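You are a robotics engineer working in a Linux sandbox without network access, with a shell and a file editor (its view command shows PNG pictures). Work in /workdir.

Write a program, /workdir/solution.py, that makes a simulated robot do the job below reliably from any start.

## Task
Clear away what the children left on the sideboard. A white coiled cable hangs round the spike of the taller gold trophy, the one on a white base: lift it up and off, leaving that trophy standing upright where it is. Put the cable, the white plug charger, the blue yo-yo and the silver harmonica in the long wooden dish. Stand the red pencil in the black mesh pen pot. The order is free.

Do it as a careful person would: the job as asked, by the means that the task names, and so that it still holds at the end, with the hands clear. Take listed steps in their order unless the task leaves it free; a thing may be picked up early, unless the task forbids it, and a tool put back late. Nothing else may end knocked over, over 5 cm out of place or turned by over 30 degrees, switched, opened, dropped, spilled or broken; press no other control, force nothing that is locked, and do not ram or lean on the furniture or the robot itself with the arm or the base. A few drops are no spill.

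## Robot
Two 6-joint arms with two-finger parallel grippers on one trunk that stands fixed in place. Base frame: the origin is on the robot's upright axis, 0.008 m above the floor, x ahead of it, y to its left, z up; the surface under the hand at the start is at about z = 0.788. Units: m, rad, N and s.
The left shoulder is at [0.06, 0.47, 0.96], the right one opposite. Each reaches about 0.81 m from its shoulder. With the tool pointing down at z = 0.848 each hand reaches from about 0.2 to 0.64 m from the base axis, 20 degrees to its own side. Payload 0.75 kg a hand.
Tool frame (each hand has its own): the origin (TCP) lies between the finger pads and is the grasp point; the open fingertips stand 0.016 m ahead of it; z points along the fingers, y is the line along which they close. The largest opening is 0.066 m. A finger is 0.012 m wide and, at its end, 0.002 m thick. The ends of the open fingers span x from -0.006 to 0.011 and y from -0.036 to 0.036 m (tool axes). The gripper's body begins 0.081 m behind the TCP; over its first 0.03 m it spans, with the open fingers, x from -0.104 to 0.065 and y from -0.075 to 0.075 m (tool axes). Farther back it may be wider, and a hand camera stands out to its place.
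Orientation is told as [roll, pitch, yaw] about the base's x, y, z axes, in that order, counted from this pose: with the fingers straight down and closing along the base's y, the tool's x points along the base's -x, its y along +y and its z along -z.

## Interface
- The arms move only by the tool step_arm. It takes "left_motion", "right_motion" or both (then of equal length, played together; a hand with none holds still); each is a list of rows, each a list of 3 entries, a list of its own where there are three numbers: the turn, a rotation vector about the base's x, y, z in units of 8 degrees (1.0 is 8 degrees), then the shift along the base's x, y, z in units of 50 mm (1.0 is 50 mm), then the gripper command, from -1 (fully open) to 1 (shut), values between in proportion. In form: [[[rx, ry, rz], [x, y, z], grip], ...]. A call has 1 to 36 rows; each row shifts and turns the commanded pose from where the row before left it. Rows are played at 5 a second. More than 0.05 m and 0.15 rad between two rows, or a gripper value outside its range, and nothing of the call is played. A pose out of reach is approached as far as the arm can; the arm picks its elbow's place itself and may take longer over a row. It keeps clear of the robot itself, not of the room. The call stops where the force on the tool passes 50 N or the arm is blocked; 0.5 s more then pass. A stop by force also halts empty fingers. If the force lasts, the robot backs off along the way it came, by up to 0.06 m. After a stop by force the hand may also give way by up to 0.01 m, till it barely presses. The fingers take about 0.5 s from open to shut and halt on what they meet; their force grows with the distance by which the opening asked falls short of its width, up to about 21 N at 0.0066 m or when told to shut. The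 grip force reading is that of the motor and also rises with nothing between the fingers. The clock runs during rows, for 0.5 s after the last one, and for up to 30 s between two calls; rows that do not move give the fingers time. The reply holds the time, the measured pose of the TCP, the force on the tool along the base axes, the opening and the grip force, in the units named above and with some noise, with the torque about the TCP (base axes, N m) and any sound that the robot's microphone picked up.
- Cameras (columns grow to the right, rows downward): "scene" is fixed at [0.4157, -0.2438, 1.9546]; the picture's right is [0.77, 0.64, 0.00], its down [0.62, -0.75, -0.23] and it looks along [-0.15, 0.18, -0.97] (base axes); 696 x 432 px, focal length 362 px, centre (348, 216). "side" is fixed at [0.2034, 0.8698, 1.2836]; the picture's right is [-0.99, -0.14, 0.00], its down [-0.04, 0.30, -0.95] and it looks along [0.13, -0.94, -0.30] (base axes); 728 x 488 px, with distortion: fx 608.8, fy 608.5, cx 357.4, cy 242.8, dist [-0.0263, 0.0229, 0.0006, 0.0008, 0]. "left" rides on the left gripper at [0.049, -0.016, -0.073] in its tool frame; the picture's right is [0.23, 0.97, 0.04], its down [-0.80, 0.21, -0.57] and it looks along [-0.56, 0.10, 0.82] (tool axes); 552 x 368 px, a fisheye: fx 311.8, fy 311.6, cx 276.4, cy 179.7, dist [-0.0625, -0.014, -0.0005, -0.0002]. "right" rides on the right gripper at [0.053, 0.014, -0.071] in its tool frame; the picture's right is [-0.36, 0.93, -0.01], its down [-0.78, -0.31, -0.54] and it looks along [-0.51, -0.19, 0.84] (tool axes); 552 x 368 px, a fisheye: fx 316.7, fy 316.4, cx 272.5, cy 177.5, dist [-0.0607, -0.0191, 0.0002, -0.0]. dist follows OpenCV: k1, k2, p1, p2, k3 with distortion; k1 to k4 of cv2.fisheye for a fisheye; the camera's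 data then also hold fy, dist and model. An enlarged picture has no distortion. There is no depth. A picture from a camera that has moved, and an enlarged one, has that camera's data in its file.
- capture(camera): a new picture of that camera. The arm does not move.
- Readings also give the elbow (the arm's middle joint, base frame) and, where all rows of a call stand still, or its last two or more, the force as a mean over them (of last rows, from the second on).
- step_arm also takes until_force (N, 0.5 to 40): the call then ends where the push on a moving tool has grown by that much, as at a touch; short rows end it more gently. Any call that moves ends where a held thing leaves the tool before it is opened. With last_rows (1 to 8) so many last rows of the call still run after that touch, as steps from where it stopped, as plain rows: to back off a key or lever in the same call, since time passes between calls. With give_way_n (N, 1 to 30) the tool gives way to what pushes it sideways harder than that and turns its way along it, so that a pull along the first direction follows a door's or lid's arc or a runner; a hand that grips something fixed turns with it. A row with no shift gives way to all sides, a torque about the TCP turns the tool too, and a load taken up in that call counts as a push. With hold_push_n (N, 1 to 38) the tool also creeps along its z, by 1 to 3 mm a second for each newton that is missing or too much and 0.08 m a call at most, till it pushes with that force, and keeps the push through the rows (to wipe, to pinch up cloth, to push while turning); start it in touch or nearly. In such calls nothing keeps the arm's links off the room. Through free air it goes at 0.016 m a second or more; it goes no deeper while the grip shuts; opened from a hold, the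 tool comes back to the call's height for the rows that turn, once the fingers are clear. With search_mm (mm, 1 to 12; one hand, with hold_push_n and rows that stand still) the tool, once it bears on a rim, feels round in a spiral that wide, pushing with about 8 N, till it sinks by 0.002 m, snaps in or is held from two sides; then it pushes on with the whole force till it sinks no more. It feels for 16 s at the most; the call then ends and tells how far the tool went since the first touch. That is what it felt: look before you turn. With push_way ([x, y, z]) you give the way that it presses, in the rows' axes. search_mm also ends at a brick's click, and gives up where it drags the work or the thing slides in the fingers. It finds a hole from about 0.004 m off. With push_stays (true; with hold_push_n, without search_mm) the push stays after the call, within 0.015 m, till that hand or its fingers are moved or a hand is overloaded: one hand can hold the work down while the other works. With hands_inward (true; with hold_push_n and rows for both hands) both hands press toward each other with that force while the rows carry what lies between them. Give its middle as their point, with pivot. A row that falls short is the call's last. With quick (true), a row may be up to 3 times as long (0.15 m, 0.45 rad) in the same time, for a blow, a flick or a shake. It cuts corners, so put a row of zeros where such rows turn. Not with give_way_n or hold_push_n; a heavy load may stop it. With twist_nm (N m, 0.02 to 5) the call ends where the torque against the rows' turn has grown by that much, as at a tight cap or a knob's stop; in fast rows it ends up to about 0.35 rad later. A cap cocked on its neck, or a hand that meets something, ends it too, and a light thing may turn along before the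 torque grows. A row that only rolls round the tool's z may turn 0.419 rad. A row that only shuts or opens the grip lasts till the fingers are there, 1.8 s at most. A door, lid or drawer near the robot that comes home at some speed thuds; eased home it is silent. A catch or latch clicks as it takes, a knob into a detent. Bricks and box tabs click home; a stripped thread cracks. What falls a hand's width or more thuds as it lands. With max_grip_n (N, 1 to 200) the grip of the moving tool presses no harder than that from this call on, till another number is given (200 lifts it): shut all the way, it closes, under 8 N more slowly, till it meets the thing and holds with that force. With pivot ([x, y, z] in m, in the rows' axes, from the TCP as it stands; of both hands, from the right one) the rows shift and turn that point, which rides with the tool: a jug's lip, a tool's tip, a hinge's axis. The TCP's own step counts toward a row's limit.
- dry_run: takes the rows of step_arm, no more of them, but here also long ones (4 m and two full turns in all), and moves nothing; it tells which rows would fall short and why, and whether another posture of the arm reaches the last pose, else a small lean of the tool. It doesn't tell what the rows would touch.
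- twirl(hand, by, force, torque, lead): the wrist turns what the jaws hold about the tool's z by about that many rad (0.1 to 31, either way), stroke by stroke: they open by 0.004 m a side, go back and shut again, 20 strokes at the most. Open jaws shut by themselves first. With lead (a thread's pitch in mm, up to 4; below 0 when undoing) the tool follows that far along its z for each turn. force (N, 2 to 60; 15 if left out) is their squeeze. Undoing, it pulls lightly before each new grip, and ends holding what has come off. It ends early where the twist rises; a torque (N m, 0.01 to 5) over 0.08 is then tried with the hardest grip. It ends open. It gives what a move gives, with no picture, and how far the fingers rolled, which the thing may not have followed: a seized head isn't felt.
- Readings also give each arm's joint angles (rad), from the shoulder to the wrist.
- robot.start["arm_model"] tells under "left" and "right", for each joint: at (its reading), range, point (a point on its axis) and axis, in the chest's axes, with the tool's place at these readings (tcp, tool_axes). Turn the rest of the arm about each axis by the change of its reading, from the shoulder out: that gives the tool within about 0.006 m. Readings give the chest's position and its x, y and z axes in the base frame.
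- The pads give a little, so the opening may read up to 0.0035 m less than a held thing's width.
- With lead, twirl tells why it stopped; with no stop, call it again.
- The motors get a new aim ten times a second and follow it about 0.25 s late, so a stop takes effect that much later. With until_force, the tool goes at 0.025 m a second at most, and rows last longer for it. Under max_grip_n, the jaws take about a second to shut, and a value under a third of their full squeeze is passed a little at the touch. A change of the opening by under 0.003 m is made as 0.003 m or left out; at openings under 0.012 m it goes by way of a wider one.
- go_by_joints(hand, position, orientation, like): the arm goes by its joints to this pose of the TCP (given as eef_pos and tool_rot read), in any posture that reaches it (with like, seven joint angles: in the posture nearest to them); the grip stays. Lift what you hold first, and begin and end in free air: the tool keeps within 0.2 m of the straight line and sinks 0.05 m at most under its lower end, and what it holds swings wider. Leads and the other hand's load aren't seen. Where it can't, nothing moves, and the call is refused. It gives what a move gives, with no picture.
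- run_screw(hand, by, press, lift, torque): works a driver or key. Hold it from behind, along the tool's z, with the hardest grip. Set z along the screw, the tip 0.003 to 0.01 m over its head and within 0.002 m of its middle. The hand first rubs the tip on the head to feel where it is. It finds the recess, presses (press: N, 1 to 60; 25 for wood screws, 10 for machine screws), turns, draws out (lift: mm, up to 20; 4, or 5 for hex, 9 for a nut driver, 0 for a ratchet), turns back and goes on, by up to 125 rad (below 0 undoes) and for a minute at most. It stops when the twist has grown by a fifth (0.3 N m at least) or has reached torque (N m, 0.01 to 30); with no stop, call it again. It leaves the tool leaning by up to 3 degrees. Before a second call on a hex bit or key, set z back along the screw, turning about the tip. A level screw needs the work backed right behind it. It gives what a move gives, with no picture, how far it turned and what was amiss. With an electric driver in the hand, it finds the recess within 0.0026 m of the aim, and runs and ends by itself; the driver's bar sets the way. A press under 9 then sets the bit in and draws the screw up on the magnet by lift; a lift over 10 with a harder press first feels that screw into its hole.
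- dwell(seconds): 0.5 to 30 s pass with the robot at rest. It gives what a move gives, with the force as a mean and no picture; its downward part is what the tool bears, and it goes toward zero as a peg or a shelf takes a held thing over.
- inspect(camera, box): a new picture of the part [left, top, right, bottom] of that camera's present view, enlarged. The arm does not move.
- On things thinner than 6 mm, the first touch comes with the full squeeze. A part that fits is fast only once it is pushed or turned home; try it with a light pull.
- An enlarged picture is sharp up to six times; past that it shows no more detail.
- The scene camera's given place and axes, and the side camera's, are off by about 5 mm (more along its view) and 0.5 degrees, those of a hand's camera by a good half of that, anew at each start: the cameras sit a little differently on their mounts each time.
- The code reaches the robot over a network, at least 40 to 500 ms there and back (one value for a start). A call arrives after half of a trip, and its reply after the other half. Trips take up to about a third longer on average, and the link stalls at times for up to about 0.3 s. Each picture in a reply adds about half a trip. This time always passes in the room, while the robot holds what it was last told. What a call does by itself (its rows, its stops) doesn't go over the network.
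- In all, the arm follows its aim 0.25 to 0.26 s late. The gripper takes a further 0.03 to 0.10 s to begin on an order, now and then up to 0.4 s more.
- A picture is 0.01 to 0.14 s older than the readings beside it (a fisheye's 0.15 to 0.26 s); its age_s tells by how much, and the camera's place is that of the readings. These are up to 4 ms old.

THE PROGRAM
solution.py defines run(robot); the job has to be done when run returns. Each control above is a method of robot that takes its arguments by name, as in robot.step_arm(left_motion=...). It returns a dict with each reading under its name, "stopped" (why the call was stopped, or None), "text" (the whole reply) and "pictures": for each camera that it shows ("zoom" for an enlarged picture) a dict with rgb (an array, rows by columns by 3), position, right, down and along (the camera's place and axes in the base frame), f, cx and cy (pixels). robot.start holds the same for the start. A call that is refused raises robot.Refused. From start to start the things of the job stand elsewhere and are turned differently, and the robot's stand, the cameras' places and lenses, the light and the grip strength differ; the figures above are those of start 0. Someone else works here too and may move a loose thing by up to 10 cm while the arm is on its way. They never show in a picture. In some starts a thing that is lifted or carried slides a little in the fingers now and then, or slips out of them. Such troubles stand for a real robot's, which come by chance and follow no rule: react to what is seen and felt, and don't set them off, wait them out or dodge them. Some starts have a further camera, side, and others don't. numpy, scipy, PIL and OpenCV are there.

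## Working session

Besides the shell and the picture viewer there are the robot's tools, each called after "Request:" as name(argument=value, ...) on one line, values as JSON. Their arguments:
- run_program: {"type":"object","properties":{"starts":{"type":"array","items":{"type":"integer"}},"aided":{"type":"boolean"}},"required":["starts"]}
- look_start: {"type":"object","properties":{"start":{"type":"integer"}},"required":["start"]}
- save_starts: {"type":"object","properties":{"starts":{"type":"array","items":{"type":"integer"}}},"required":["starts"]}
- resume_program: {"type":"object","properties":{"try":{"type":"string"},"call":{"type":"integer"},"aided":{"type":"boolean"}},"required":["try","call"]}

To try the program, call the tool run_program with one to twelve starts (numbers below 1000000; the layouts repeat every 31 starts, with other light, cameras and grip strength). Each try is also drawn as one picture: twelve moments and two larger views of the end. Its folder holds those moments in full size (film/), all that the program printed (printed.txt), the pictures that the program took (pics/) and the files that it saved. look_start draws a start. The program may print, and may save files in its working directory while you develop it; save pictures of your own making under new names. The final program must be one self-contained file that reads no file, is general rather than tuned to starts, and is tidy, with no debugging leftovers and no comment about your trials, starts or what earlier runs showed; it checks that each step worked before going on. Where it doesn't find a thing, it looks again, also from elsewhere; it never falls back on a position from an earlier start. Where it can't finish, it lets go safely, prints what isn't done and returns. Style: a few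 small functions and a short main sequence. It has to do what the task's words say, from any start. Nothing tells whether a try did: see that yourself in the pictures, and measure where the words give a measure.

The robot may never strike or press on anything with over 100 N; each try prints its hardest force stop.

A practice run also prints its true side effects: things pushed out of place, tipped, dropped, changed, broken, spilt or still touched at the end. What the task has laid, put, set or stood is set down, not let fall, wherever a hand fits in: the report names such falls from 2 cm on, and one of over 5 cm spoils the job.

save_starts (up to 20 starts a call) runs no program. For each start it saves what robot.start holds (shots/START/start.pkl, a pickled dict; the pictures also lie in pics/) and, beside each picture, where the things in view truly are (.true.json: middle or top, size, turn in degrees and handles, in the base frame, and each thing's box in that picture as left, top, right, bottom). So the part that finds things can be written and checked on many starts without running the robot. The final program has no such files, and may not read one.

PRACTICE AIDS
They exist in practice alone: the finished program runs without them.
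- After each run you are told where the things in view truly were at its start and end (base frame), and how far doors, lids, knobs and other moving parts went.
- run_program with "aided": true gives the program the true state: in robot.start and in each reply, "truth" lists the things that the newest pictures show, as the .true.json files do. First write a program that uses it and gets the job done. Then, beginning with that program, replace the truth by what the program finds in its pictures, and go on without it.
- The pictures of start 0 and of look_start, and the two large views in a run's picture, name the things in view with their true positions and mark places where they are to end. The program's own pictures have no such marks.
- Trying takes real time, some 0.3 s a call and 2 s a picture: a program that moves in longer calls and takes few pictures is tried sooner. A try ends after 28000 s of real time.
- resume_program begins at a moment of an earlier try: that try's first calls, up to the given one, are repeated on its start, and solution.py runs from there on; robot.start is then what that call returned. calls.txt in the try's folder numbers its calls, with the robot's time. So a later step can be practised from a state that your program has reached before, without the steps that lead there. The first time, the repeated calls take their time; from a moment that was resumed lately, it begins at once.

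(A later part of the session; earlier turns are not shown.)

```bash
cd /workdir && cat src/d_room.py src/e_arm.py
```

```text
# ---------------------------------------------------------------- What is known of the room

JOBS = {"yo-yo": "dish", "charger": "dish", "harmonica": "dish", "cable": "dish", "pencil": "pen pot"}
TABLE_DEPTH, CUP_HEIGHT, SPIKE_HEIGHT = 0.45, 0.215, 0.334
STANDING_PENCIL = Shape(ROUND, [loop(RED, 40, 40, 120)], [disc(62, 90, 158)])
VOXEL = 0.01
SPACE = vectors(*np.meshgrid(*(np.arange(*span, VOXEL) for span in ((0.1, 0.9), (-0.7, 0.7), (0, 0.6))), indexing="ij"))


class Room:
    """The sideboard, the things on it and the space that other things take up."""

    def __init__(self, robot):
        self.robot = robot
        self.errors = np.zeros(7)  # the scene camera's shift and turn, and the table's height
        self.edge = np.array([0.3, 0.0])  # the front edge: its x at y = 0, and its slope
        self.things, self.view, self.clutter = {}, None, None
        self.may_hang, self.studied = True, False  # whether the cable can be on the trophy, and is known closely there
        self.misses = []  # things that a hand's camera did not find where the scene camera showed them

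    @property
    def table(self):
        return 0.795 + self.errors[6]

    def depth(self, points):
        """How far the points lie behind the sideboard's front edge."""
        return points[..., 0] - self.edge[0] - self.edge[1] * points[..., 1]

    def on_table(self, margin=0.0):
        return abs(self.depth(AREA) - TABLE_DEPTH / 2) < TABLE_DEPTH / 2 - margin

    def table_points(self):
        return AREA[self.on_table(0.02)] + UP * self.table

    def hangs(self, thing):
        return thing.name == "cable" and thing.origin[2] > self.table + 0.1

    def in_dish(self, points):
        """Under 1 for points within the dish's rim."""
        dish = self.things["dish"]
        return (abs(((points - dish.origin) @ dish.axes)[..., :2] / dish.scale / [0.143, 0.063]) ** 3.3).sum(axis=-1)

    def is_done(self, name):
        thing = self.things.get(name)
        if not thing or JOBS[name] not in self.things:
            return False
        if name == "pencil":
            return thing.shape is STANDING_PENCIL
        return not self.hangs(thing) and self.in_dish(thing.origin) < 0.8

    def scene_view(self, sharp, arm=None):
        """What the scene camera sees now, past the arm if one is out; if sharp, put together from enlarged parts."""
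        whole = self.robot.capture(camera="scene")["pictures"]["scene"]
        size = np.array(whole["rgb"].shape[1::-1])
        eye, axes = camera_frame(whole)
        wanted = lens(whole, (AREA[12:-24:8, 60:-20:8].reshape(-1, 3) + UP * self.table - eye) @ axes).clip(0, size - 1)
        low, span = wanted.min(axis=0), np.ptp(wanted, axis=0) + 1
        step = span / np.ceil(span / (size * whole["f"] / 1100))
        tiles, counts = np.unique((wanted - low) // step, axis=0, return_counts=True)
        boxes = [np.r_[low + tile * step - 1, low + (tile + 1) * step + 1].clip(0, np.tile(size, 2)).tolist()
                 for tile in tiles[counts > 20] if sharp]
        parts = [self.robot.inspect(camera="scene", box=box)["pictures"]["zoom"] for box in boxes]
        picture = overhead_picture(whole, parts, self.table)
        down, blind = camera_frame(picture)[1], grow(picture["rgb"].max(axis=2) == 0, 5)
        for middle, radius in zip(*arm.balls(arm.joints, arm.width)) if arm else ():
            pixel, size = lens(picture, (middle - eye) @ down), (radius + 0.012) * picture["f"] / (eye - middle)[2]
            cv2.circle(blind, pixel.astype(int), int(size), 1, -1)
        return View(picture, lambda: (eye + self.errors[:3], turn("xyz", *self.errors[3:6]) @ down), blind, self.table_points())

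    def survey(self):
        """Look at the sideboard, with the arms out of the way, and bring everything up to date."""
        view = self.view = self.scene_view(sharp=True)
        self.find_edge(view)
        self.update(view)
        self.map_clutter(view)

    def update(self, view):
        for name in SHAPES:
            thing = self.locate(name, view)
            self.things.pop(name, None)
            if thing:
                self.things[name] = thing
                view.busy &= ~grow(view.cover(thing), 9)
                if name != "dish" and not self.hangs(thing):
                    view.hidden |= view.cover(thing)
            if name == "trophy" and "cable" in self.things:
                view.hidden |= view.cover(self.things["cable"])

    def still_there(self, name, arm):
        """Whether the dish or pot is where it was, seen past the arm above it. If not, all is looked for anew."""
        known, views = self.things[name], [self.scene_view(False, arm), arm.look(self)]
        matches = [fit(known, views, shift=shift, scale=0, tries=3000) for shift in (2 * MM, 0.05)]
        here, best = sum(contrast(known.shape, np.array([match.pose for match in matches]), view, 3 * MM) for view in views)
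        if best < here + 0.15 and length(matches[0].origin - known.origin) < 0.008:
            return True
        self.things[name] = moved = matches[int(best > here)]
        self.update(self.scene_view(True, arm))
        self.things[name] = moved
        return length(moved.origin - known.origin) < 0.008

    def missed(self, thing):
        self.misses.append(thing)
        del self.things[thing.name]

    def find_edge(self, view):
        """The front edge is the line along which the warm top meets the cooler floor."""
        def cost(lines):
            y = np.linspace(-0.55, 0.55, 80)
            points = vectors(lines[:, :1] + lines[:, 1:] * y, y, self.table)
            top, floor = (view.tint(points + [step, 0, 0], BROWN) for step in (4 * MM, -4 * MM))
            bare = 1 - view.look_up(view.busy, points + [0.015, 0, 0])
            return -np.nan_to_num(np.tanh(4 * (top - floor)) * bare * np.exp(-(top / 0.3) ** 2)).mean(axis=1)

        lines = vectors(*np.meshgrid(np.arange(0.18, 0.38, 0.004), np.arange(-0.2, 0.2, 0.01))).reshape(-1, 2)
        self.edge, _ = search(cost, lines, [2 * MM, 0.005], rounds=4)
        y = np.array([-0.8, 0.8, 0.8, -0.8])
        floor = vectors(self.edge[0] + self.edge[1] * y + [0.008, 0.008, -0.4, -0.4], y, self.table)
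        view.busy &= ~paint(view.busy.shape, [view.pixels(floor)])

    def locate(self, name, view):
        """Where the view shows a thing: near its last place if it is still there, else anywhere."""
        known = self.things.get(name)
        if name == "trophy":
            return self.locate_trophy(known, view)
        if known and known.shape is not STANDING_PENCIL:
            near = fit(known, [view], shift=6 * MM, scale=0.01)
            if self.hangs(known) and near.score > SEEN - 0.1 and length(near.origin - known.origin) < 0.008:
                return known
            if not self.hangs(known) and near.score > SEEN + 0.05:
                return self.settled(near, [view])
        found = self.search(name, view)
        if found:
            self.studied &= name != "cable"
            return self.settled(found, [view])
        if name == "pencil" and self.pencil_stands(view):
            return Thing(name, STANDING_PENCIL, self.things["pen pot"].pose)
        if known and view.look_up(view.hidden, placed(known.shape.points, known.origin, known.axes)).mean() > 0.4:
            return known
        return None

    def locate_trophy(self, known, view):
        """The tall trophy is the one under the cable; once known, it is followed from its last place."""
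        cable = self.things.get("cable")
        if cable and self.hangs(cable) and (not known or length(cable.origin[:2] - known.origin[:2]) > 0.035):
            guess = Thing("trophy", SHAPES["trophy"][0], np.r_[cable.origin[:2], self.table, 0, 0, 0, known.scale if known else 1])
            return fit(guess, [view], shift=0.015, yaw=1, scale=0, tries=2500)
        if not known:
            return None
        moved = fit(known, [view], shift=0.05, scale=0, tries=3000)
        return moved if moved.score > contrast(known.shape, known.pose[None], view, 3.5 * MM)[0] + 0.15 else known

    def search(self, name, view):
        """The best match anywhere on the sideboard; for the cable also at the height of the trophy's cup."""
        doubts = sum(length(AREA[..., :2] - miss.origin[:2]) < 0.04 for miss in self.misses if miss.name == name)
        lying = find(name, view, self.table, self.on_table(0.005) & (doubts < 2))
        if name != "cable":
            return lying
        trophy = self.things.get("trophy")
        near = length(AREA[..., :2] - trophy.origin[:2]) < 0.13 if trophy else self.on_table()
        hanging = find(name, view, self.table + CUP_HEIGHT, near, tilt=0.35, tries=1000) if self.may_hang else None
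        return hanging if hanging and (not trophy or not lying or hanging.score > lying.score) else lying

    def pencil_stands(self, view):
        """Whether something red shows in and above the pen pot's mouth."""
        if "pen pot" not in self.things:
            return False
        mouth = view.cover(Thing("pencil", STANDING_PENCIL, self.things["pen pot"].pose))
        return (view.tints[RED][mouth > 0] > 1.4).sum() > 40

    def settled(self, thing, views):
        """The thing, resting on what is under it."""
        if thing.name == "cable":
            thing = aim_plugs(thing, views)
        if not self.hangs(thing):
            in_dish = thing.name in JOBS and "dish" in self.things and self.in_dish(thing.origin) < 0.8
            thing.pose[2] = self.table + (0.01 if in_dish else 0)
        return thing

    def map_clutter(self, view):
        """Distances from the wall and from whatever else may stand on the sideboard."""
        unseen = view.blind
        covered = np.any([unseen, *(view.cover(self.things[name]) for name in {"trophy", "cable"} & set(self.things))], axis=0)
        other = np.uint8(ndimage.binary_fill_holes(cv2.morphologyEx(view.busy & ~unseen, cv2.MORPH_CLOSE, np.ones((11, 11)))))
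        _, labels, stats, _ = cv2.connectedComponentsWithStats(cv2.morphologyEx(other, cv2.MORPH_OPEN, np.ones((7, 7))))
        other = np.uint8((labels > 0) & (stats[labels, cv2.CC_STAT_AREA] > 700)) | unseen
        feet, depth, y = SPACE[:, :, :1], self.depth(SPACE[:, :, :1]), SPACE[:, :, :1, 1]
        # Heights don't show from above: allow for a television on the right and for tall things at the back.
        height = np.select([(y < -0.3) & (depth > 0.11), depth > np.where(y > 0.4, 0.37, 0.25)], [0.55, 0.27], 0.07)
        stands = (view.look_up(grow(other, 25), feet + UP * self.table) > 0) & (depth > 0.02) & (SPACE[..., 2] < height)
        stands &= view.look_up(grow(other, 3) | covered & grow(other, 25), SPACE + UP * self.table) > 0
        self.clutter = VOXEL * (ndimage.distance_transform_edt(~(stands | (depth > TABLE_DEPTH))) - 0.5)

    def distance(self, points, without=None):
        """How far the points are from everything but the table's top; exact up to a few centimetres."""
        cells = np.moveaxis(points - SPACE[0, 0, 0] - UP * self.table, -1, 0) / VOXEL
        nearest = ndimage.map_coordinates(self.clutter, cells, order=1, mode="nearest")
        for thing in self.things.values():
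            near = length(points[..., :2] - thing.origin[:2]) < (0.22 if thing.name == "dish" else 0.14)
            if thing.name != without and near.any():
                doubt = 0.025 if self.hangs(thing) and not self.studied else 0
                nearest[near] = np.minimum(nearest[near], thing.distance(points[near]) - doubt)
        return nearest


# ---------------------------------------------------------------- The arms

UPPER_ARM, CRANK, FOREARM, HAND = np.hypot(0.3, 0.06), np.arctan2(0.06, 0.3), 0.3, 0.2
LOWEST, HIGHEST = np.array([[-2.0, -1.7, 0.53, -2.85, 0.25, -2.9], [2.0, 1.19, 2.85, 2.85, 2.1, 2.9]])
SHOULDERS = {"left": np.array([0.06, 0.47, 0.96]), "right": np.array([0.06, -0.47, 0.96])}
WIDEST = 0.066
FINGERTIPS = np.array([3, 0, 16]) * MM
# Balls (x, y, z, radius; tool axes) that fill a shut finger and, with some room to spare, the gripper's body.
FINGER = MM * np.array([[0, 1.5, 14, 2], [7, 1.5, 14, 2], [-2, 3, 7, 3], [8, 3, 7, 3], [-4, 5, 0, 4], [8, 5, 0, 4],
                        [-6, 8, -10, 6], [9, 8, -10, 6], [-9, 11, -22, 8], [10, 11, -22, 8],
                        [-15, 16, -40, 12], [14, 16, -40, 12], [-12, 18, -60, 13], [8, 18, -60, 13]])
BODY = MM * np.array([[x, y, -85, 27] for x in (-16, 4) for y in (-60, -30, 0, 30, 60)]
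                     + [[-86, 0, -112, 42], [-50, 0, -120, 28], [-10, 0, -118, 46], [0, 0, -155, 52], [0, 0, -200, 50]])


def chain(joints):
    """The TCP's place and axes, the elbow and the wrist, all counted from the shoulder."""
    yaw, lift, bend, *wrist_joints = np.moveaxis(joints, -1, 0)
    elbow = UPPER_ARM * turn("zy", yaw, lift + CRANK)[..., 2]
    forearm = turn("zy", yaw, lift + bend)
    wrist = elbow + FOREARM * forearm[..., 2]
    axes = forearm @ turn("zyz", *wrist_joints)
    return wrist + HAND * axes[..., 2], axes, elbow, wrist


def solve(place, axes):
    """The joints for a TCP pose counted from the shoulder. Out of reach, the elbow passes its limit."""
    x, y, z = np.moveaxis(place - HAND * axes[..., 2], -1, 0)
    stretch = (x * x + y * y + z * z - UPPER_ARM ** 2 - FOREARM ** 2) / (2 * UPPER_ARM * FOREARM)
    yaw, bend = np.arctan2(y, x), np.arccos(np.clip(stretch, -1, 1))
    lift = np.arctan2(np.hypot(x, y), z) - np.arctan2(FOREARM * np.sin(bend), UPPER_ARM + FOREARM * np.cos(bend))
    hand = np.swapaxes(turn("zy", yaw, lift + bend), -1, -2) @ axes
    return vectors(yaw, lift - CRANK, bend + CRANK - excess(stretch, 1), np.arctan2(hand[..., 1, 2], hand[..., 0, 2]),
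                   np.arccos(np.clip(hand[..., 2, 2], -1, 1)), np.arctan2(hand[..., 2, 1], -hand[..., 2, 0]))


def lead(joints, sense):
    """How far the command must lie ahead of joints that move in the given sense: sag and friction."""
    reach = length(chain(joints)[3][:2])
    return np.radians([0, -2.6 * reach, -0.55, 0, 0, 0] + sense * [0.06, 0.5 + 1.2 * reach, 0.46, 0.2, 0.28, 0])


def steps_of(joints):
    """The TCP's turns and shifts between successive rows of joints."""
    places, axes, *_ = chain(np.array(joints))
    return Rotation.from_matrix(axes[1:] @ np.swapaxes(axes[:-1], 1, 2)).as_rotvec(), np.diff(places, axis=0)


class Arm:
    """One arm: where it truly is, and moves that make up for its soft joints."""

    def __init__(self, robot, side):
        self.robot, self.side, self.reply = robot, side, robot.start
        self.sign = 1 if side == "left" else -1
        self.shoulder = SHOULDERS[side]
        self.errors = np.zeros(15)  # of the joints, the shoulder's place, and the camera's place and turn
        self.command, self.opening, self.trail = self.joints, WIDEST, []
        self.sense, self.trim = np.zeros(6), np.zeros((2, 6))
        self.picture = robot.start["pictures"][side]
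        (place, axes, *_), (eye, camera) = chain(self.joints), camera_frame(self.picture)
        self.mount = (eye - place - self.shoulder) @ axes, axes.T @ camera
        self.parked = solve(np.array([0.02, -0.22 * self.sign, 0.09]), turn("zy", -1.48 * self.sign, np.pi))

    @property
    def joints(self):
        axes = turn("zyxy", *self.reply[self.side + "_tool_rot"][::-1], np.pi)
        return solve(self.reply[self.side + "_eef_pos"] - self.shoulder, axes)

    @property
    def width(self):
        return self.reply[self.side + "_gripper_width"]

    @property
    def place(self):
        return self.tool(self.joints)[0]

    def tool(self, joints):
        """The true place and axes of the TCP at these joint readings."""
        place, axes, *_ = chain(joints + self.errors[:6])
        return place + self.shoulder + self.errors[6:9], axes

    def joints_for(self, place, axes):
        return solve(place - self.shoulder - self.errors[6:9], axes) - self.errors[:6]

    def camera(self, joints):
        place, axes = self.tool(joints)
        return place + axes @ (self.mount[0] + self.errors[9:12]), axes @ turn("xyz", *self.errors[12:]) @ self.mount[1]

    def fingers(self, opening):
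        spread = np.multiply.outer(opening, [[0, 0.5, 0]])
        return np.concatenate([(FINGER[:, :3] + spread) * [1, side, 1] for side in (1, -1)], axis=-2)

    def blind_spots(self, opening):
        """The mask of the hand camera's picture that the fingers and the lens's rim hide."""
        size = self.picture["rgb"].shape[:2]
        skin = (FINGER[:, 3, None, None] + 2 * MM) * np.vstack([np.eye(3), -np.eye(3)])
        hulls = [(half[:, None] + skin)[:-2].reshape(-1, 3) for half in np.split(self.fingers(opening), 2)]
        mask = paint(size, [lens(self.picture, (hull - self.mount[0]) @ self.mount[1]) for hull in hulls])
        return grow(mask, 3) | (length(vectors(*np.indices(size)) - np.divide(size, 2)) > 0.53 * size[1])

    def balls(self, joints, opening):
        """Middles and radii of balls that fill the fingers, the gripper, its camera and the arm."""
        place, axes, elbow, wrist = chain(joints + self.errors[:6])
        body = np.vstack([BODY, np.r_[self.mount[0] - 0.005 * self.mount[1][:, 2], 0.017]])
        links = [elbow + share * (wrist - elbow) for share in np.arange(0, 0.9, 0.11)] + [0.6 * elbow, 0.8 * elbow]
        middles = np.concatenate([placed(self.fingers(opening), place, axes), placed(body[:, :3], place, axes),
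                                  np.stack(links, axis=-2)], axis=-2)
        return middles + self.shoulder + self.errors[6:9], np.r_[FINGER[:, 3], FINGER[:, 3], body[:, 3], [0.042] * len(links)]

    def gaps(self, room, joints, opening, without=None):
        """The gap between each of those balls and the nearest thing, the table or the robot itself."""
        points, radii = self.balls(joints, opening)
        x, y, z = np.moveaxis(points, -1, 0)
        table = z - room.table + np.where(radii < 7 * MM, 0.012, 0)  # fingertips may touch it
        trunk = np.maximum(x - 0.18, np.minimum(z - 0.87, self.sign * y + 0.12))
        base = np.maximum(length(points[..., :2] - self.shoulder[:2]) - 0.09, z - 1.0)
        return np.minimum.reduce([room.distance(points, without), table, trunk, base]) - radii

    def follow(self, path, learn=True):
        """Go through these joints, one set a row. True if all rows were played."""
        commands = [self.command]
        for joints, step in zip(path, np.diff(path, axis=0, prepend=[self.joints])):
            self.sense = np.clip(self.sense + step / 0.001, -1, 1)
            aim = joints + lead(joints, self.sense) + (self.trim * [1 - self.sense, 1 + self.sense]).mean(axis=0)
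            turns, shifts = steps_of([commands[-1], aim])
            parts = int(max(length(turns[0]) / 0.135, length(shifts[0]) / 0.045)) + 1
            commands += list(np.linspace(commands[-1], aim, parts + 1)[1:])
        rows = [[(spin / np.radians(8)).tolist(), (shift / 0.05).tolist(), 1 - 2 * self.opening / WIDEST]
                for spin, shift in zip(*steps_of(commands))]
        for first in range(0, len(rows), 36):
            self.reply = self.robot.step_arm(**{self.side + "_motion": rows[first:first + 36]})
            if self.reply["stopped"] or "out of reach" in self.reply["text"]:
                self.command = self.joints
                return False
        self.command = commands[-1]
        if learn:
            miss = np.clip(path[-1] - self.joints, -0.02, 0.02)
            self.trim += 0.7 * miss * [self.sense == -1, self.sense == 1]
        return True

    def swing(self, joints, pace=1.0):
        """Go to these joints, turning each one evenly, with a soft start and end."""
        self.trail.append(self.joints)
        turns, shifts = steps_of(np.linspace(self.joints, joints, 9))
        count = int(max(length(turns).sum() / 0.095, length(shifts).sum() / 0.03) / pace) + 2
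        share = np.linspace(0, 1, count + 1)[1:, None]
        return self.follow(self.joints + (share - 0.07 * np.sin(2 * np.pi * share)) * (joints - self.joints))

    def slide(self, place, axes, stages=1, touching=False):
        """Go straight to this pose, in stages that each correct the last. False if something is in the way."""
        start, start_axes = self.tool(self.joints)
        spin = Rotation.from_matrix(axes @ start_axes.T).as_rotvec()
        count = int(max(length(place - start) / 0.009, length(spin) / 0.05) / stages) + 1
        for shares in np.linspace(0, 1, stages * count + 1)[1:].reshape(stages, count, 1):
            places = start + shares * (place - start)
            path = self.joints_for(places, Rotation.from_rotvec(shares * spin).as_matrix() @ start_axes)
            played = self.follow(np.clip(path, LOWEST - 0.1, HIGHEST + 0.03), learn=not (touching and shares[-1] == 1))
            if not played or length(self.place - places[-1]) > 0.009:
                return False
        return True

    def grip(self, opening):
        self.opening = float(np.clip(opening, 0, WIDEST))
        rows = [[[0, 0, 0], [0, 0, 0], 1 - 2 * self.opening / WIDEST]] * 2
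        self.reply = self.robot.step_arm(**{self.side + "_motion": rows})

    def fold(self):
        """Draw the hand straight back to the shoulder, then park it over the robot's own deck."""
        yaw = self.joints[0]
        self.swing(solve(np.array([0.2 * np.cos(yaw), 0.2 * np.sin(yaw), 0.18]), turn("y", np.pi)))
        self.swing(self.parked)

    def look(self, room):
        self.reply = self.robot.dwell(seconds=0.5)
        picture, joints = self.robot.capture(camera=self.side)["pictures"][self.side], self.joints
        return View(picture, lambda: self.camera(joints), self.blind_spots(self.width), room.table_points())


def strain(joints, margin=0.0):
    """By how much joints lie outside their range."""
    return (excess(joints + margin - HIGHEST) + excess(LOWEST + margin - joints)).sum(axis=-1)


def route(room, arm, start, goal, load=None, margin=0.02):
    """Joint waypoints from start to goal that keep clear of everything, or None.

    A load is the name of the held thing and its corners in tool axes; it is kept over the table."""
    def clearance(joints):
        gap = arm.gaps(room, joints, WIDEST if load is None else arm.width, load and load[0]).min(axis=-1)
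        if load:
            corners = placed(load[1], *arm.tool(joints))
            gap = np.minimum.reduce([gap, room.distance(corners, load[0]).min(axis=-1),
                                     corners[..., 2].min(axis=-1) - room.table, room.depth(corners).mean(axis=-1)])
        return gap

    def is_free(first, second):
        joints = np.linspace(first, second, int(length((second - first) * levers) / 0.008) + 2)
        needed = (ends + 0.2 * length((joints[:, None] - nodes[:2]) * levers)).min(axis=1)
        return (clearance(joints) > np.minimum(needed, margin)).all()

    levers = np.array([0.55, 0.55, 0.4, 0.2, 0.22, 0.12])
    nodes = start + RANDOM.random((500, 1)) * (goal - start) + RANDOM.normal(size=(500, 6)) * RANDOM.uniform(0.05, 0.6, (500, 1))
    nodes = np.vstack([start, goal, *arm.trail[-12:], nodes[(strain(nodes) == 0) & (clearance(nodes) > margin + 0.005)][:150]])
    ends = clearance(nodes[:2]) - 2 * MM
    costs, cleared = length((nodes[:, None] - nodes) * levers) + 0.05, set()
    for _ in range(400):
        before = dijkstra(costs, indices=1, return_predecessors=True)[1]
        if before[0] < 0:
            break
        way = [0]
        while way[-1] != 1:
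            way.append(before[way[-1]])
        blocked = next((leg for leg in zip(way, way[1:]) if leg not in cleared and not is_free(*nodes[list(leg)])), None)
        if blocked is None:
            return nodes[way[1:]]
        cleared.update(zip(way, way[1:way.index(blocked[1])]))
        costs[blocked] = costs[blocked[::-1]] = np.inf
    return None


def travel(room, arm, goal, load=None, margin=0.02):
    """Take the arm to these joints by a clear way. True if it got there."""
    for room_to_spare in (margin, margin / 2):
        way = route(room, arm, arm.joints, goal, load, room_to_spare)
        if way is not None:
            return all(arm.swing(joints, 0.7 if load else 1.0) for joints in way)
    return False


def park(room, arm):
    """Take the arm out of the scene camera's way."""
    for _ in range(3):
        if abs(arm.joints - arm.parked).max() < 0.1 or travel(room, arm, arm.parked):
            return
        place, axes = arm.tool(arm.joints)
        arm.slide(place + 0.02 * (UP - axes[:, 2]), axes)
```

```bash
cd /workdir && cat src/f_calib.py src/g_plan.py
```

```text
# ---------------------------------------------------------------- Looking with the hands; calibration

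ARM_DOUBT = np.r_[np.radians([0.4, 0.4, 0.4, 3, 3, 3]), [0.02] * 3, [2.5 * MM] * 3, np.radians([0.25] * 3)]
ROOM_DOUBT = np.r_[5 * MM, 5 * MM, 8 * MM, np.radians([0.4] * 3), 8 * MM]
TIP_CORNERS = np.array([[10, 33, 15.5], [10, -33, 15.5]]) * MM


def viewpoints(room, arm, targets, count, nearest, farthest, margin):
    """Joints from which the hand camera sees as many of the targets as it can, each from another side."""
    tries = 6000
    axes = turn("zyz", *RANDOM.uniform([-np.pi, 2.0, -np.pi], [np.pi, np.pi, np.pi], (tries, 3)).T)
    aims = targets[RANDOM.integers(len(targets), size=(2, tries))].mean(axis=0)
    sight = RANDOM.uniform(nearest, farthest, (tries, 1)) * unit(RANDOM.normal([-0.25, 0, 1], [0.1, 0.15, 0], (tries, 3)))
    joints = arm.joints_for(aims - (axes @ (arm.mount[0] + sight)[..., None])[..., 0], axes)
    joints = joints[(strain(joints, 0.05) == 0) & (abs(joints[:, 3]) < 1.5) & (abs(joints[:, 5]) < 2.4)][:1500]
    joints = joints[arm.gaps(room, joints, WIDEST).min(axis=1) > margin + 0.01]
    eyes, cameras = arm.camera(joints)
    rays = targets - eyes[:, None]
    pixels = np.moveaxis(lens(arm.picture, rays @ cameras), -1, 0)[::-1]
    seen = ndimage.map_coordinates(ndimage.binary_dilation(arm.blind_spots(WIDEST), iterations=35, border_value=1),
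                                   pixels, order=0, cval=1) == 0
    if "trophy" in room.things:
        on_the_way = eyes[:, None] + np.linspace(0, 0.75, 16)[:, None, None, None] * rays
        seen &= room.things["trophy"].distance(on_the_way).min(axis=0) > 0.02
    worth = np.sqrt((seen * np.minimum(farthest / length(rays), 1) ** 2).sum(axis=1))
    joints, eyes, worth = joints[worth > 0], eyes[worth > 0], worth[worth > 0]
    marks, novelty, chosen = np.hstack([joints[:, 3:] * [1, 1, 0.4], 6 * eyes]), np.full(len(joints), 1.5), []
    for _ in range(min(count, len(joints))):
        chosen.append(np.argmax(worth * novelty))
        novelty = np.minimum(novelty, length(marks - marks[chosen[-1]]))
    return sorted(joints[chosen], key=lambda each: each[5] + each[3])


def look_at(room, arm, targets, count, nearest=0.18, farthest=0.3, margin=0.02):
    """Views of the targets from several sides."""
    return [arm.look(room) for joints in viewpoints(room, arm, np.array(targets), count, nearest, farthest, margin)
            if travel(room, arm, joints, margin=margin)]


def fingertip_pixels(arm, views):
    """Where the hand camera sees the corners of the open fingertips: they are dark in every view."""
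    brightest = np.percentile([picture["rgb"].max(axis=2) for picture in [arm.picture, *(view.picture for view in views)]], 80, axis=0)
    found = []
    for corner in TIP_CORNERS:
        tip, root = lens(arm.picture, (corner * [[1, 1, 1], [0.3, 1.15, 0]] - arm.mount[0]) @ arm.mount[1])
        patch = cv2.resize(cv2.getRectSubPix(np.float32(brightest), (61, 61), tuple(tip)), None, fx=3, fy=3)
        labels, _ = ndimage.label(patch <= np.percentile(patch, [2, 70]) @ [0.6, 0.4])
        finger = np.argwhere(labels == np.bincount(labels[labels > 0]).argmax())[:, ::-1]
        found.append(tip + (finger[np.argmax(finger @ (tip - root))] - 91) / 3)
    return np.array(found)


def landmarks(thing):
    """Points on a thing that any view of it pins down."""
    ends = {"pencil": [-0.05, 0.05], "harmonica": [-0.03, 0.03]}.get(thing.name, [0.0])
    return placed(vectors(ends, 0, thing.shape.points[0, 2]), thing.origin, thing.axes)


def sightings(room, views, names, doubt):
    """For each landmark in each view: the view, its name, its height and its direction from the camera."""
    found = []
    for view in views:
        eye, axes = view.locate()
        for name in names:
            thing = room.things[name]
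            if view.look_up(view.hidden, thing.origin[None])[0] and doubt < 0.01:
                continue
            if doubt > 0.01:
                thing = find(name, view, room.table, length(AREA[..., :2] - thing.origin[:2]) < doubt)
            else:
                thing = fit(thing, [view], shift=doubt, scale=0.01)
            rim = thing and silhouette(thing.shape, thing.pose[None], view)[0]
            if thing and thing.score > SEEN and view.look_up(view.hidden, rim).mean() < 0.4:
                found += [(view, (name, i), point[2] - room.table, (point - eye) @ axes)
                          for i, point in enumerate(sorted(landmarks(thing), key=lambda p: p @ room.things[name].axes[:, 0]))]
    return found


def adjust(room, arms, seen, tips):
    """Find the errors of arms and cameras that make all sightings agree. Returns the middle miss."""
    keys = sorted({key for _, key, _, _ in seen})
    places = np.array([landmarks(room.things[name])[i, :2] for name, i in keys])
    home = solve(np.array([0.24, 0, 0.2]), turn("y", np.pi))  # the readings are truest in this posture

    def misses(values):
        room.errors, arms[0].errors, arms[1].errors, shifts = np.split(values, [7, 22, 37])
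        spots = dict(zip(keys, places + shifts.reshape(-1, 2)))
        cameras = {view: view.locate() for view in {view for view, *_ in seen}}
        result = [room.errors / ROOM_DOUBT]
        for arm, pixels in zip(arms, tips):
            eye, axes = arm.camera(home)
            result += [arm.errors / ARM_DOUBT, (arm.tool(home)[0] - arm.shoulder - chain(home)[0]) / (2.5 * MM),
                       (lens(arm.picture, (placed(TIP_CORNERS, *arm.tool(home)) - eye) @ axes) - pixels).ravel() / 1.2]
        rays = np.array([(np.r_[spots[key], room.table + height] - cameras[view][0]) @ cameras[view][1]
                         for view, key, height, _ in seen])
        off = (rays - length(rays)[:, None] * unit(np.array([ray for *_, ray in seen]))) / MM
        return np.concatenate(result + [(off / (1 + (length(off)[:, None] / softness) ** 2) ** 0.35).ravel()])

    values = np.r_[room.errors, arms[0].errors, arms[1].errors, np.zeros(places.size)]
    for softness in (10, 1.5):
        values = least_squares(misses, values, x_scale=0.01, max_nfev=15).x
    return np.median(length(misses(values)[-3 * len(seen):].reshape(-1, 3))) * MM


def calibrate(room, arms):
    """Look at the small things with both hands, and learn where the hands and cameras truly are."""
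    names = [name for name in JOBS if name != "cable" and name in room.things]
    views, tips = [], []
    for arm in arms:
        own = look_at(room, arm, [point for name in names for point in landmarks(room.things[name])], 6, margin=0.04)
        views, tips = views + own, tips + [fingertip_pixels(arm, own)]
        travel(room, arm, arm.parked, margin=0.04)
    scene = room.view.uncovered()
    for doubt in (0.08, 5 * MM, 2 * MM):
        miss = adjust(room, arms, sightings(room, views, names, doubt) + sightings(room, [scene], names, 2 * MM), tips)
        for name in names:
            room.things[name].pose[2] = room.table
            room.things[name] = fit(room.things[name], [scene], shift=8 * MM, tries=1000)
    room.things = {name: room.things[name] for name in names}
    return miss


# ---------------------------------------------------------------- Planning a move

# A move is a row of numbers, each within plus or minus its limit. The price is the cost of using all of that.
LIMITS, PRICES = np.array([
    (7, 0), (1, 1), (1.05, 1), (0.3, 1.5), (0.75, 3), (1, 1),  # the grip: heading, where along, lean, cant, skew, height
    (0.4, 0.5), (0.4, 0.5), (0.5, 0.3),  # turns about x, y and z while lifting
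    (1, 0), (1, 0), (1, 0), (0.25, 1), (0.25, 1), (7, 0)]).T  # the new place: two coordinates, extra height, three turns
GRIP, LIFT, PUT = slice(0, 6), slice(6, 9), slice(9, 15)
HOVER, GRIPPED, FREED, LIFTED, ABOVE, SET_DOWN, WITHDRAWN = range(7)
FLOORS = {"table": 0.0, "dish": 0.01, "pen pot": 0.006}
SPARE = 0.014  # by how much the jaws open wider than the thing
WORKABLE = 20  # the highest cost of a move that is still made


def jaws(thing, spare, skew=0.0):
    """The opening that leaves this much to spare round a thing. Only the charger may be taken askew."""
    across = thing.shape.width * thing.scale + 0.03 * abs(skew) * (thing.name == "charger")
    return np.minimum(across + spare, WIDEST)


def hold_on(thing, heading, along, lean, cant, skew, height):
    """The TCP's place and axes for a grip, in the thing's own axes."""
    _, half_length, half_width, *_, top, _ = thing.shape.blocks[0] * thing.scale
    if thing.shape.attitudes is OBLONG:
        heading = np.pi * np.round(heading / np.pi) + skew * (thing.name == "charger")
    if thing.name == "cable":
        contact = turn("z", heading)[:, :, 1] * np.copysign(0.03 * thing.scale, along)[:, None] + UP * top / 2
    else:
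        contact = vectors(along * excess(half_length, half_width + 0.3 * excess(half_length, 0.03)), 0,
                          top / 2 + 0.25 * abs(height) * excess(top, 0.008))
    lowest, leaning, canting = {"pencil": (-1.5 * MM, 0.85, 0.4), "cable": (1.5 * MM, 0.75, 0.6)}.get(thing.name, (4 * MM, 1, 1))
    axes = turn("zxy", heading, cant * canting, np.pi - lean * leaning)
    corner = abs(axes[:, 2, 0]) * 5.5 * MM + abs(axes[:, 2, 1]) * jaws(thing, 0.008, skew) / 2
    past_contact = np.minimum((top / 2 - lowest - corner) / -axes[:, 2, 2], 0.018)
    tips = contact + excess(past_contact)[:, None] * axes[:, :, 2] + (excess(-past_contact) * -axes[:, 2, 2])[:, None] * UP
    return tips - axes @ FINGERTIPS, axes


def lifted(room, thing, tilt_x, tilt_y, spin):
    """Two poses of the thing on its way up. The hanging cable is centred on the spike and raised past its tip."""
    if not room.hangs(thing):
        return [(thing.origin + UP * 0.06 * share, turn("xyz", *0.5 * share * np.array([tilt_x, tilt_y, spin])) @ thing.axes)
                for share in (0.4, 1)]
    trophy = room.things["trophy"]
    over_tip = SPIKE_HEIGHT * trophy.scale + 0.022 + 0.035 * np.hypot(tilt_x, tilt_y)
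    return [(trophy.origin + UP * (CUP_HEIGHT * trophy.scale + 0.025), turn("xyz", *thing.pose[3:6] * [0.6, 0.6, 1])),
            (trophy.origin + UP * over_tip[:, None], turn("xyz", tilt_x, tilt_y, thing.pose[5] + spin))]


def laid(room, thing, goal, along, u, v, extra, tilt_x, tilt_y, yaw):
    """The thing's origin and axes when it is let go. In the pen pot the end that is held is up."""
    axes = turn("xyzy", tilt_x, tilt_y, yaw, np.copysign(np.pi / 2 * (goal == "pen pot"), -along))
    if goal == "table":
        y = 0.35 * v
        spot = vectors(room.edge[0] + room.edge[1] * y + 0.19 + 0.14 * u, y, room.table)
    else:
        reach = (0.11, 0.04) if goal == "dish" else (0.005, 0.005)
        spot = placed(vectors(u * reach[0], v * reach[1], 0), room.things[goal].origin, room.things[goal].axes)
    bottom = (axes[:, 2] @ np.vstack([*thing.hulls()]).T).min(axis=1)
    return spot + UP * (FLOORS[goal] + 3 * MM + 0.035 * excess(extra) - bottom)[:, None], axes


def waypoints(room, thing, goal, choices):
    """For each choice, the TCP's places and axes from HOVER to WITHDRAWN, and the thing's corners in tool axes."""
    hold, hold_axes = hold_on(thing, *choices[:, GRIP].T)
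    spot, spot_axes = laid(room, thing, goal, choices[:, 1], *choices[:, PUT].T)
    above = spot + UP * {"table": 0.04, "dish": 0.06, "pen pot": 0.115}[goal]
    poses = [(thing.origin, thing.axes)] * 2 + lifted(room, thing, *choices[:, LIFT].T) + [(above, spot_axes)] + [(spot, spot_axes)] * 2
    places = np.stack([origin + (axes @ hold[:, :, None])[:, :, 0] for origin, axes in poses], axis=1)
    tools = np.stack([axes @ hold_axes for _, axes in poses], axis=1)
    places[:, [HOVER, WITHDRAWN]] += 0.06 * unit(0.5 * UP - tools[..., 2][:, [HOVER, WITHDRAWN]])
    return places, tools, (np.vstack([*thing.hulls()]) - hold[:, None]) @ hold_axes


def awkwardness(room, arm, thing, goal, choices):
    """The cost of moves for being out of reach, for a poor grip and for a poor place to put the thing."""
    places, tools, corners = waypoints(room, thing, goal, choices)
    joints = arm.joints_for(places, tools)
    jumps = excess(abs(np.delete(np.diff(joints, axis=1), LIFTED, axis=1)), 0.9).sum(axis=(1, 2))
    cost = 1000 * (strain(joints, 0.03).sum(axis=1) + jumps + excess(abs(choices), LIMITS).sum(axis=1))
    cost += (choices / LIMITS) ** 2 @ PRICES
    cost += 6 * excess(choices[:, PUT][:, 2]) + 0.1 * abs(joints[:, ABOVE] - joints[:, LIFTED])[:, 3:].sum(axis=1)
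    lying = placed(corners, places[:, SET_DOWN], tools[:, SET_DOWN])
    if goal == "dish":  # fill it from the end that is farther from the right arm
        dish = room.things["dish"]
        cost += 15 * (0.1 - ((lying - dish.origin) @ dish.axes[:, 0] * np.sign(dish.axes[1, 0])).min(axis=1))
        cost += 20 * excess(room.in_dish(lying).max(axis=1), 0.75)
    if goal == "table":  # well onto the sideboard, and handy for the right arm
        way = lying.mean(axis=1) - SHOULDERS["right"]
        cost += 25 * excess(length(way[:, :2]), 0.45) + 300 * excess(0.04 - room.depth(lying).min(axis=1))
        if thing.shape.attitudes is OBLONG:
            cost += 2 * (unit(way) * tools[:, SET_DOWN, :, 1]).sum(axis=1) ** 2
    return cost


def tightness(room, arm, thing, goal, choices, first):
    """The cost of moves, from the given waypoint on, for coming close to things."""
    places, tools, corners = waypoints(room, thing, goal, choices)
    stops, spares = np.array([[0, 1], [0.5, SPARE], [0.8, SPARE], [1, SPARE], [2, 0], [2.4, 0], [2.7, 0], [3, 0],
                              [4, 0], [4.4, 0], [4.7, 0], [5, SPARE], [5.3, SPARE], [6, SPARE]]).T
    shares = excess(1 - abs(stops[:, None] - np.arange(7)))
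    joints = shares @ arm.joints_for(places, tools)
    gaps = arm.gaps(room, joints, jaws(thing, spares, choices[:, 4:5]), thing.name)
    fingers, body = gaps[..., :2 * len(FINGER)].min(axis=-1), gaps[..., 2 * len(FINGER):].min(axis=-1)
    load = room.distance(placed(corners[:, None], *arm.tool(joints[:, 7:12])), thing.name).min(axis=(1, 2))
    cost = 10 * excess(1 - load / MM) + np.exp(-excess(load) / (0.015 if goal == "table" else 3 * MM))
    for part in ((stops <= LIFTED) & (stops >= first), stops >= ABOVE):
        for gap, least in ((fingers[:, part].min(axis=1) / MM, 1.5), (body[:, part].min(axis=1) / MM, 6)):
            cost += 3 * excess(least - gap) + 2 * np.exp(-excess(gap, least) / (2 * least))
    return cost


@dataclass
class Move:
    """How an arm is to take a thing and put it in or on the goal."""
    arm: Arm
    thing: Thing
    goal: str
    choice: np.ndarray
    cost: float

    def poses(self, room):
        places, tools, _ = waypoints(room, self.thing, self.goal, self.choice[None])
        return list(zip(places[0], tools[0]))

    def load(self, room):
        return self.thing.name, waypoints(room, self.thing, self.goal, self.choice[None])[2][0]

    def result(self, room):
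        """The thing as it will lie."""
        origins, axes = laid(room, self.thing, self.goal, *self.choice[np.r_[1, PUT], None])
        if self.goal == "pen pot":
            return Thing("pencil", STANDING_PENCIL, room.things["pen pot"].pose)
        return replace(self.thing, pose=np.r_[origins[0, :2], room.table + FLOORS[self.goal], 0, 0, self.choice[-1], self.thing.scale])


def plan(room, arm, thing, goal, held=None):
    """The best move that can be found. If the thing is already held by a move, its grip is kept."""
    def cost(choices):
        return awkwardness(room, arm, thing, goal, choices) + tightness(room, arm, thing, goal, choices, LIFTED if held else HOVER)

    spread = np.array([0.5, 0.4, 0.3, 0.1, 0.25, 0.4, 0.15, 0.15, 0.15, 0.25, 0.25, 0.2, 0.08, 0.08, 0.5])
    seeds = RANDOM.uniform(-1, 1, (6000, len(LIMITS))) * np.minimum(LIMITS, 6.3 * spread)
    if held:
        seeds[:, :PUT.start], spread[:PUT.start] = held.choice[:PUT.start], 0
    seeds = seeds[np.argsort(excess(awkwardness(room, arm, thing, goal, seeds), 8))[:400]]
    return Move(arm, thing, goal, *search(cost, seeds, spread, rounds=25))


def best_move(room, arms, thing, held=None):
    """A move that takes a thing to its goal or else to where the right arm can go on. None if there is none."""
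    def cheapest(goal):
        return min((plan(room, arm, thing, goal, held) for arm in arms), key=lambda move: move.cost)

    move = cheapest(JOBS[thing.name])
    if move.cost > 9:
        relay = cheapest("table")
        move = relay if relay.cost + 6 < move.cost and (move.cost > WORKABLE or thing.origin[1] > 0) else move
    return move if move.cost < WORKABLE else None
```

```bash
cd /workdir && cat src/h_main.py src/z_dev.py; cat dev/build.sh; cat dev/sub.py; ls dev runs 2>/dev/null
```

```text
# ---------------------------------------------------------------- Doing the job

def study_trophy(room, arm):
    """Look at the trophy and the cable from several sides, to learn how high and how askew the coil hangs."""
    cable, trophy = room.things["cable"], room.things["trophy"]
    views = look_at(room, arm, [cable.origin, cable.origin - 0.06 * UP], 3, 0.17, 0.26) + [room.view.uncovered()]
    room.things["trophy"] = fit(trophy, views, shift=8 * MM, yaw=0.6, tries=2000)
    room.things["cable"] = aim_plugs(fit(cable, views, shift=7 * MM, lift=8 * MM, tilt=0.3, tries=6000), views)
    room.studied = len(views) > 1


def look_for(room, arms, name):
    """Search with the hand cameras, above all where tall things hide the sideboard from the scene camera."""
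    points = room.table_points()[::40]
    points = points[abs(points[:, 1]) < 0.45]
    hidden = points[room.view.look_up(room.view.hidden, points) > 0]
    for arm in arms:
        views = look_at(room, arm, np.vstack([RANDOM.permutation(part)[:20] for part in (points, hidden)]), 3, 0.22, 0.35)
        park(room, arm)
        for view in views:
            found = find(name, view, room.table, room.on_table(0.005))
            if found and sum(fit(found, [other]).score > SEEN for other in views) > 1:
                room.things[name] = room.settled(fit(found, views), views)
                return


def holds(arm, thing):
    return 0.3 * thing.shape.width < arm.width < WIDEST - MM


def pick_up(room, move):
    """Look at the thing from close by, grip it and lift it. True if the hand then holds it."""
    arm, expected = move.arm, move.thing
    arm.grip(WIDEST)
    if not travel(room, arm, arm.joints_for(*move.poses(room)[HOVER])):
        return False
    move.thing = fit(expected, [arm.look(room)], scale=0.005)
    if move.thing.score < SEEN - 0.07 or length(move.thing.origin - expected.origin) > 0.014:
        room.missed(expected)
        return False
    poses, opening = move.poses(room), jaws(expected, SPARE, move.choice[4])
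    arm.grip(opening)
    if arm.slide(*poses[GRIPPED], stages=4, touching=True):
        arm.grip(0)
        if holds(arm, expected):
            arm.slide(*poses[FREED])
            arm.slide(*poses[LIFTED], stages=3 if room.hangs(expected) else 1)
            return holds(arm, expected)
    arm.grip(opening)
    arm.slide(*poses[HOVER])
    return False


def set_down(room, move):
    """Carry the held thing to its place, lower it and let go. If the place is no longer good, choose anew."""
    arm = move.arm
    for attempt in range(5):
        poses = move.poses(room)
        arrived = travel(room, arm, arm.joints_for(*poses[ABOVE]), move.load(room))
        if arrived and (move.goal == "table" or room.still_there(move.goal, arm)):
            if arm.slide(*poses[SET_DOWN], stages=4, touching=True) or arm.place[2] < poses[SET_DOWN][0][2] + 0.015:
                arm.grip(arm.width + SPARE)
                arm.slide(*poses[WITHDRAWN])
                room.things[move.thing.name] = move.result(room)
                return True
            arm.slide(*poses[ABOVE])
        if not holds(arm, move.thing):
            return False
        move = attempt < 2 and best_move(room, [arm], move.thing, move) or plan(room, arm, move.thing, "table", move)
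    return False


def next_move(room, arms, name):
    """Find the thing and its goal, looking from elsewhere if need be, and plan its move."""
    for needed in (name, JOBS[name]):
        if needed not in room.things:
            look_for(room, arms, needed)
        if needed not in room.things:
            return None
    return best_move(room, arms, room.things[name])


def carry_out(room, move):
    """Make the move and take the hand away again. True if the thing was set down."""
    lifted_off = pick_up(room, move)
    done = lifted_off and set_down(room, move)
    if room.hangs(move.thing):
        room.may_hang, room.studied = not done, False
    park(room, move.arm)
    return done


def run(robot):
    room, arms = Room(robot), [Arm(robot, "left"), Arm(robot, "right")]
    for arm in arms:
        arm.fold()
    room.survey()
    calibrate(room, arms)
    room.survey()
    setbacks = dict.fromkeys(JOBS, 0.0)
    while waiting := [name for name in JOBS if not room.is_done(name) and setbacks[name] < 6]:
        if "cable" in room.things and room.hangs(room.things["cable"]) and not room.studied:
            study_trophy(room, arms[0])
            park(room, arms[0])
        name = min(waiting, key=lambda each: int(setbacks[each]))
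        move = next_move(room, arms, name)
        setbacks[name] += 0.3 if move and carry_out(room, move) else 1
        if move:
            room.survey()
    for name, goal in JOBS.items():
        if not room.is_done(name):
            print(f"Not done: the {name} is not in the {goal}.")


# ================================================================ DEV ONLY
import pickle as _pickle, time as _time, traceback as _tb
np.set_printoptions(precision=1, suppress=True, linewidth=200)
_N={'dish':'carved wooden dish','pen pot':'pen pot','cable':'coiled cable','trophy':'trophy','yo-yo':'yo-yo','pencil':'coloured pencil','harmonica':'harmonica','charger':'plug charger'}
_TRUTH={}; _NOTES=[]; _STATE={'n':0,'t':0}
def _see(r):
    for o in r.get('truth') or []:
        _TRUTH['small trophy' if o['name']=='trophy' and o['size'][2]<.25 else o['name']]=o
def note(*a):
    _NOTES.append('[%d %.1f] '%(_STATE['n'],_STATE['t'])+' '.join(str(x) for x in a))
class _Logged:
    def __init__(s,robot):
        s._r=robot; s.start=robot.start; s.Refused=robot.Refused; s.log=[('start',{},s._pack(robot.start))]; _see(robot.start)
    def _pack(s,r):
        r=dict(r)
        if r.get('pictures'):
            r['pictures']={k:dict(p,rgb=cv2.imencode('.png',p['rgb'],[cv2.IMWRITE_PNG_COMPRESSION,1])[1]) for k,p in r['pictures'].items()}
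        return r
    def __getattr__(s,name):
        def call(**kw):
            r=getattr(s._r,name)(**kw); s.log.append((name,kw,s._pack(r))); _see(r)
            _STATE['n']+=1; _STATE['t']=r.get('t',_STATE['t'])
            if r.get('stopped') or 'reach' in r['text']: note('STOP',r.get('stopped'),[l for l in r['text'].split('\n') if 'reach' in l])
            return r
        return call
def report(room,arms):
    if not _TRUTH: return
    line='table %.1f'%((room.table-_TRUTH['carved wooden dish']['foot_top_z'][0])*1e3)
    for n,t in room.things.items():
        if _N[n] in _TRUTH:
            c=t.origin+t.axes[:,0]*{'pencil':.008,'charger':.007}.get(n,0)
            line+=' |%s %.2f %.0f %.0f'%(n[:3],t.score,*(c[:2]-_TRUTH[_N[n]]['centre'][:2])*1e3)
    print(line)
    for a in arms: print(a.side,np.degrees(a.errors[:6]),a.errors[6:12]*1e3,np.degrees(a.errors[12:]))
def _trace(name,show):
    f=globals().get(name)
    if f is None: return
    def g(*a,**k):
        t0=_time.process_time(); r=f(*a,**k); note(name,show(r,*a,**k),'cpu %.1f'%(_time.process_time()-t0)); return r
    globals()[name]=g
_trace('route',lambda r,room,arm,*a,**k:(arm.side,None if r is None else len(r)))
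_trace('adjust',lambda r,room,arms,seen,t:(len(seen),round(r*1e3,2)))
_trace('plan',lambda m,*a,**k:'%s %s %s %.1f'%(m.arm.side,m.thing.name,m.goal,m.cost))
for _n in('pick_up','set_down','look_for','study_trophy','calibrate'): _trace(_n,lambda r,*a,**k:r)
_SNAP=[]; _ARMS=[]
def _th(t): return (t.name,-1 if t.shape is STANDING_PENCIL else SHAPES[t.name].index(t.shape),t.pose.copy(),t.score)
def _snap(tag,room,**k):
    _SNAP.append(dict(tag=tag,n=_STATE['n'],errors=room.errors.copy(),edge=room.edge.copy(),things=[_th(t) for t in room.things.values()],arms=[a.errors.copy() for a in _ARMS],flags=(room.may_hang,room.studied),clutter=np.packbits(room.clutter<0),**k))
def _method(cls,name,after):
    f=getattr(cls,name)
    def g(s,*a,**k):
        r=f(s,*a,**k); after(r,s,*a,**k); return r
    setattr(cls,name,g)
def _state(room):
    line=''
    for n in SHAPES:
        t=room.things.get(n)
        if t is None: line+=' |%s NONE'%n; continue
        line+=' |%s%s %.2f'%(n[:4],'*' if n in JOBS and room.is_done(n) else '',t.score)
        if _N[n] in _TRUTH: line+=' %.0f %.0f'%tuple(((t.origin+t.axes[:,0]*{'pencil':.008,'charger':.007}.get(n,0))[:2]-_TRUTH[_N[n]]['centre'][:2])*1e3)
    return line
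_method(Arm,'__init__',lambda r,s,*a:_ARMS.append(s))
_method(Room,'survey',lambda r,s:(note('SURVEY',_state(s)),_snap('survey',s)))
_method(Room,'still_there',lambda r,s,n,a:(note('still_there',n,r),_snap('still',s)))
_method(Room,'missed',lambda r,s,t:note('MISSED',t.name))
_method(Arm,'slide',lambda r,s,p,R,**k:note('  slide',r,(s.place-p)*1e3,np.array(s.reply[s.side+'_wrist_force']),'w %.1f'%(s.width*1e3)))
_method(Arm,'grip',lambda r,s,o:note('  grip %.1f -> %.1f'%(o*1e3,s.width*1e3)))
_co=carry_out; _SUM=[]
def carry_out(room,move):
    if len(_SUM)>=10: raise Exception('dev cap')
    t=move.thing; note('MOVE',move.arm.side,t.name,move.goal,'%.1f'%move.cost,np.round(move.choice,2).tolist())
    _snap('move',room,move=(move.arm.side,_th(t),move.goal,move.choice.copy(),move.cost))
    r=_co(room,move); note('END',r,'hover fix',(move.thing.origin-t.origin)*1e3,'%.2f'%move.thing.score); _snap('end',room,seen=_th(move.thing))
    _SUM.append('%s:%s>%s%s'%(move.arm.side[0],t.name[:3],move.goal[:3],'' if r else ' FAIL')); return r
_run=run
def run(robot):
    rb=_Logged(robot)
    try: _run(rb)
    except Exception: print(_tb.format_exc()[-500:])
    print(' '.join(_SUM)); _pickle.dump(_SNAP,open('snap.pkl','wb')); _pickle.dump(rb.log,open('log.pkl','wb')); open('notes.txt','w').write('\n'.join(_NOTES)+'\n')
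#!/bin/bash
cat /workdir/src/[a-y]_*.py > /workdir/dev/sol.py
if [ "$1" = dev ]; then cat /workdir/src/[a-z]_*.py > /workdir/solution.py; fi
if [ "$1" = final ]; then cp /workdir/dev/sol.py /workdir/solution.py; fi
def sub(f,a,b):
    f='/workdir/src/'+f; s=open(f).read(); assert s.count(a)==1,(f,s.count(a),a); open(f,'w').write(s.replace(a,b))
def between(f,a,z,b):
    f='/workdir/src/'+f; s=open(f).read(); i=s.index(a); j=s.index(z,i+1) if z else len(s); open(f,'w').write(s[:i]+b+s[j:])
dev:
both.sh
build.sh
calib.py
calib2.py
camerr.py
camerr2.py
common.py
draw.py
fails.py
fric.py
fric2.py
fric3.py
kin.py
logs.py
mkrooms.py
mont.py
ortho.py
shape.py
smoke.py
sol.py
sub.py
summ.py
t1.py
t10.py
t11.py
t12.py
t2.py
t3.py
t4.py
t5.py
t6.py
t7.py
t8.py
t9.py
timeline.py
track.py
vcable.py
vdish.py
why.py

runs:
003_start0
004_start0
004_start31
004_start62
005_start0
005_start17
005_start5
006_start0
006_start1
006_start11
006_start13
006_start14
006_start18
006_start2
006_start28
006_start3
006_start6
006_start8
006_start9
007_start0
007_start13
007_start3
007_start9
008_start0
008_start1
008_start2
008_start3
008_start6
008_start9
```

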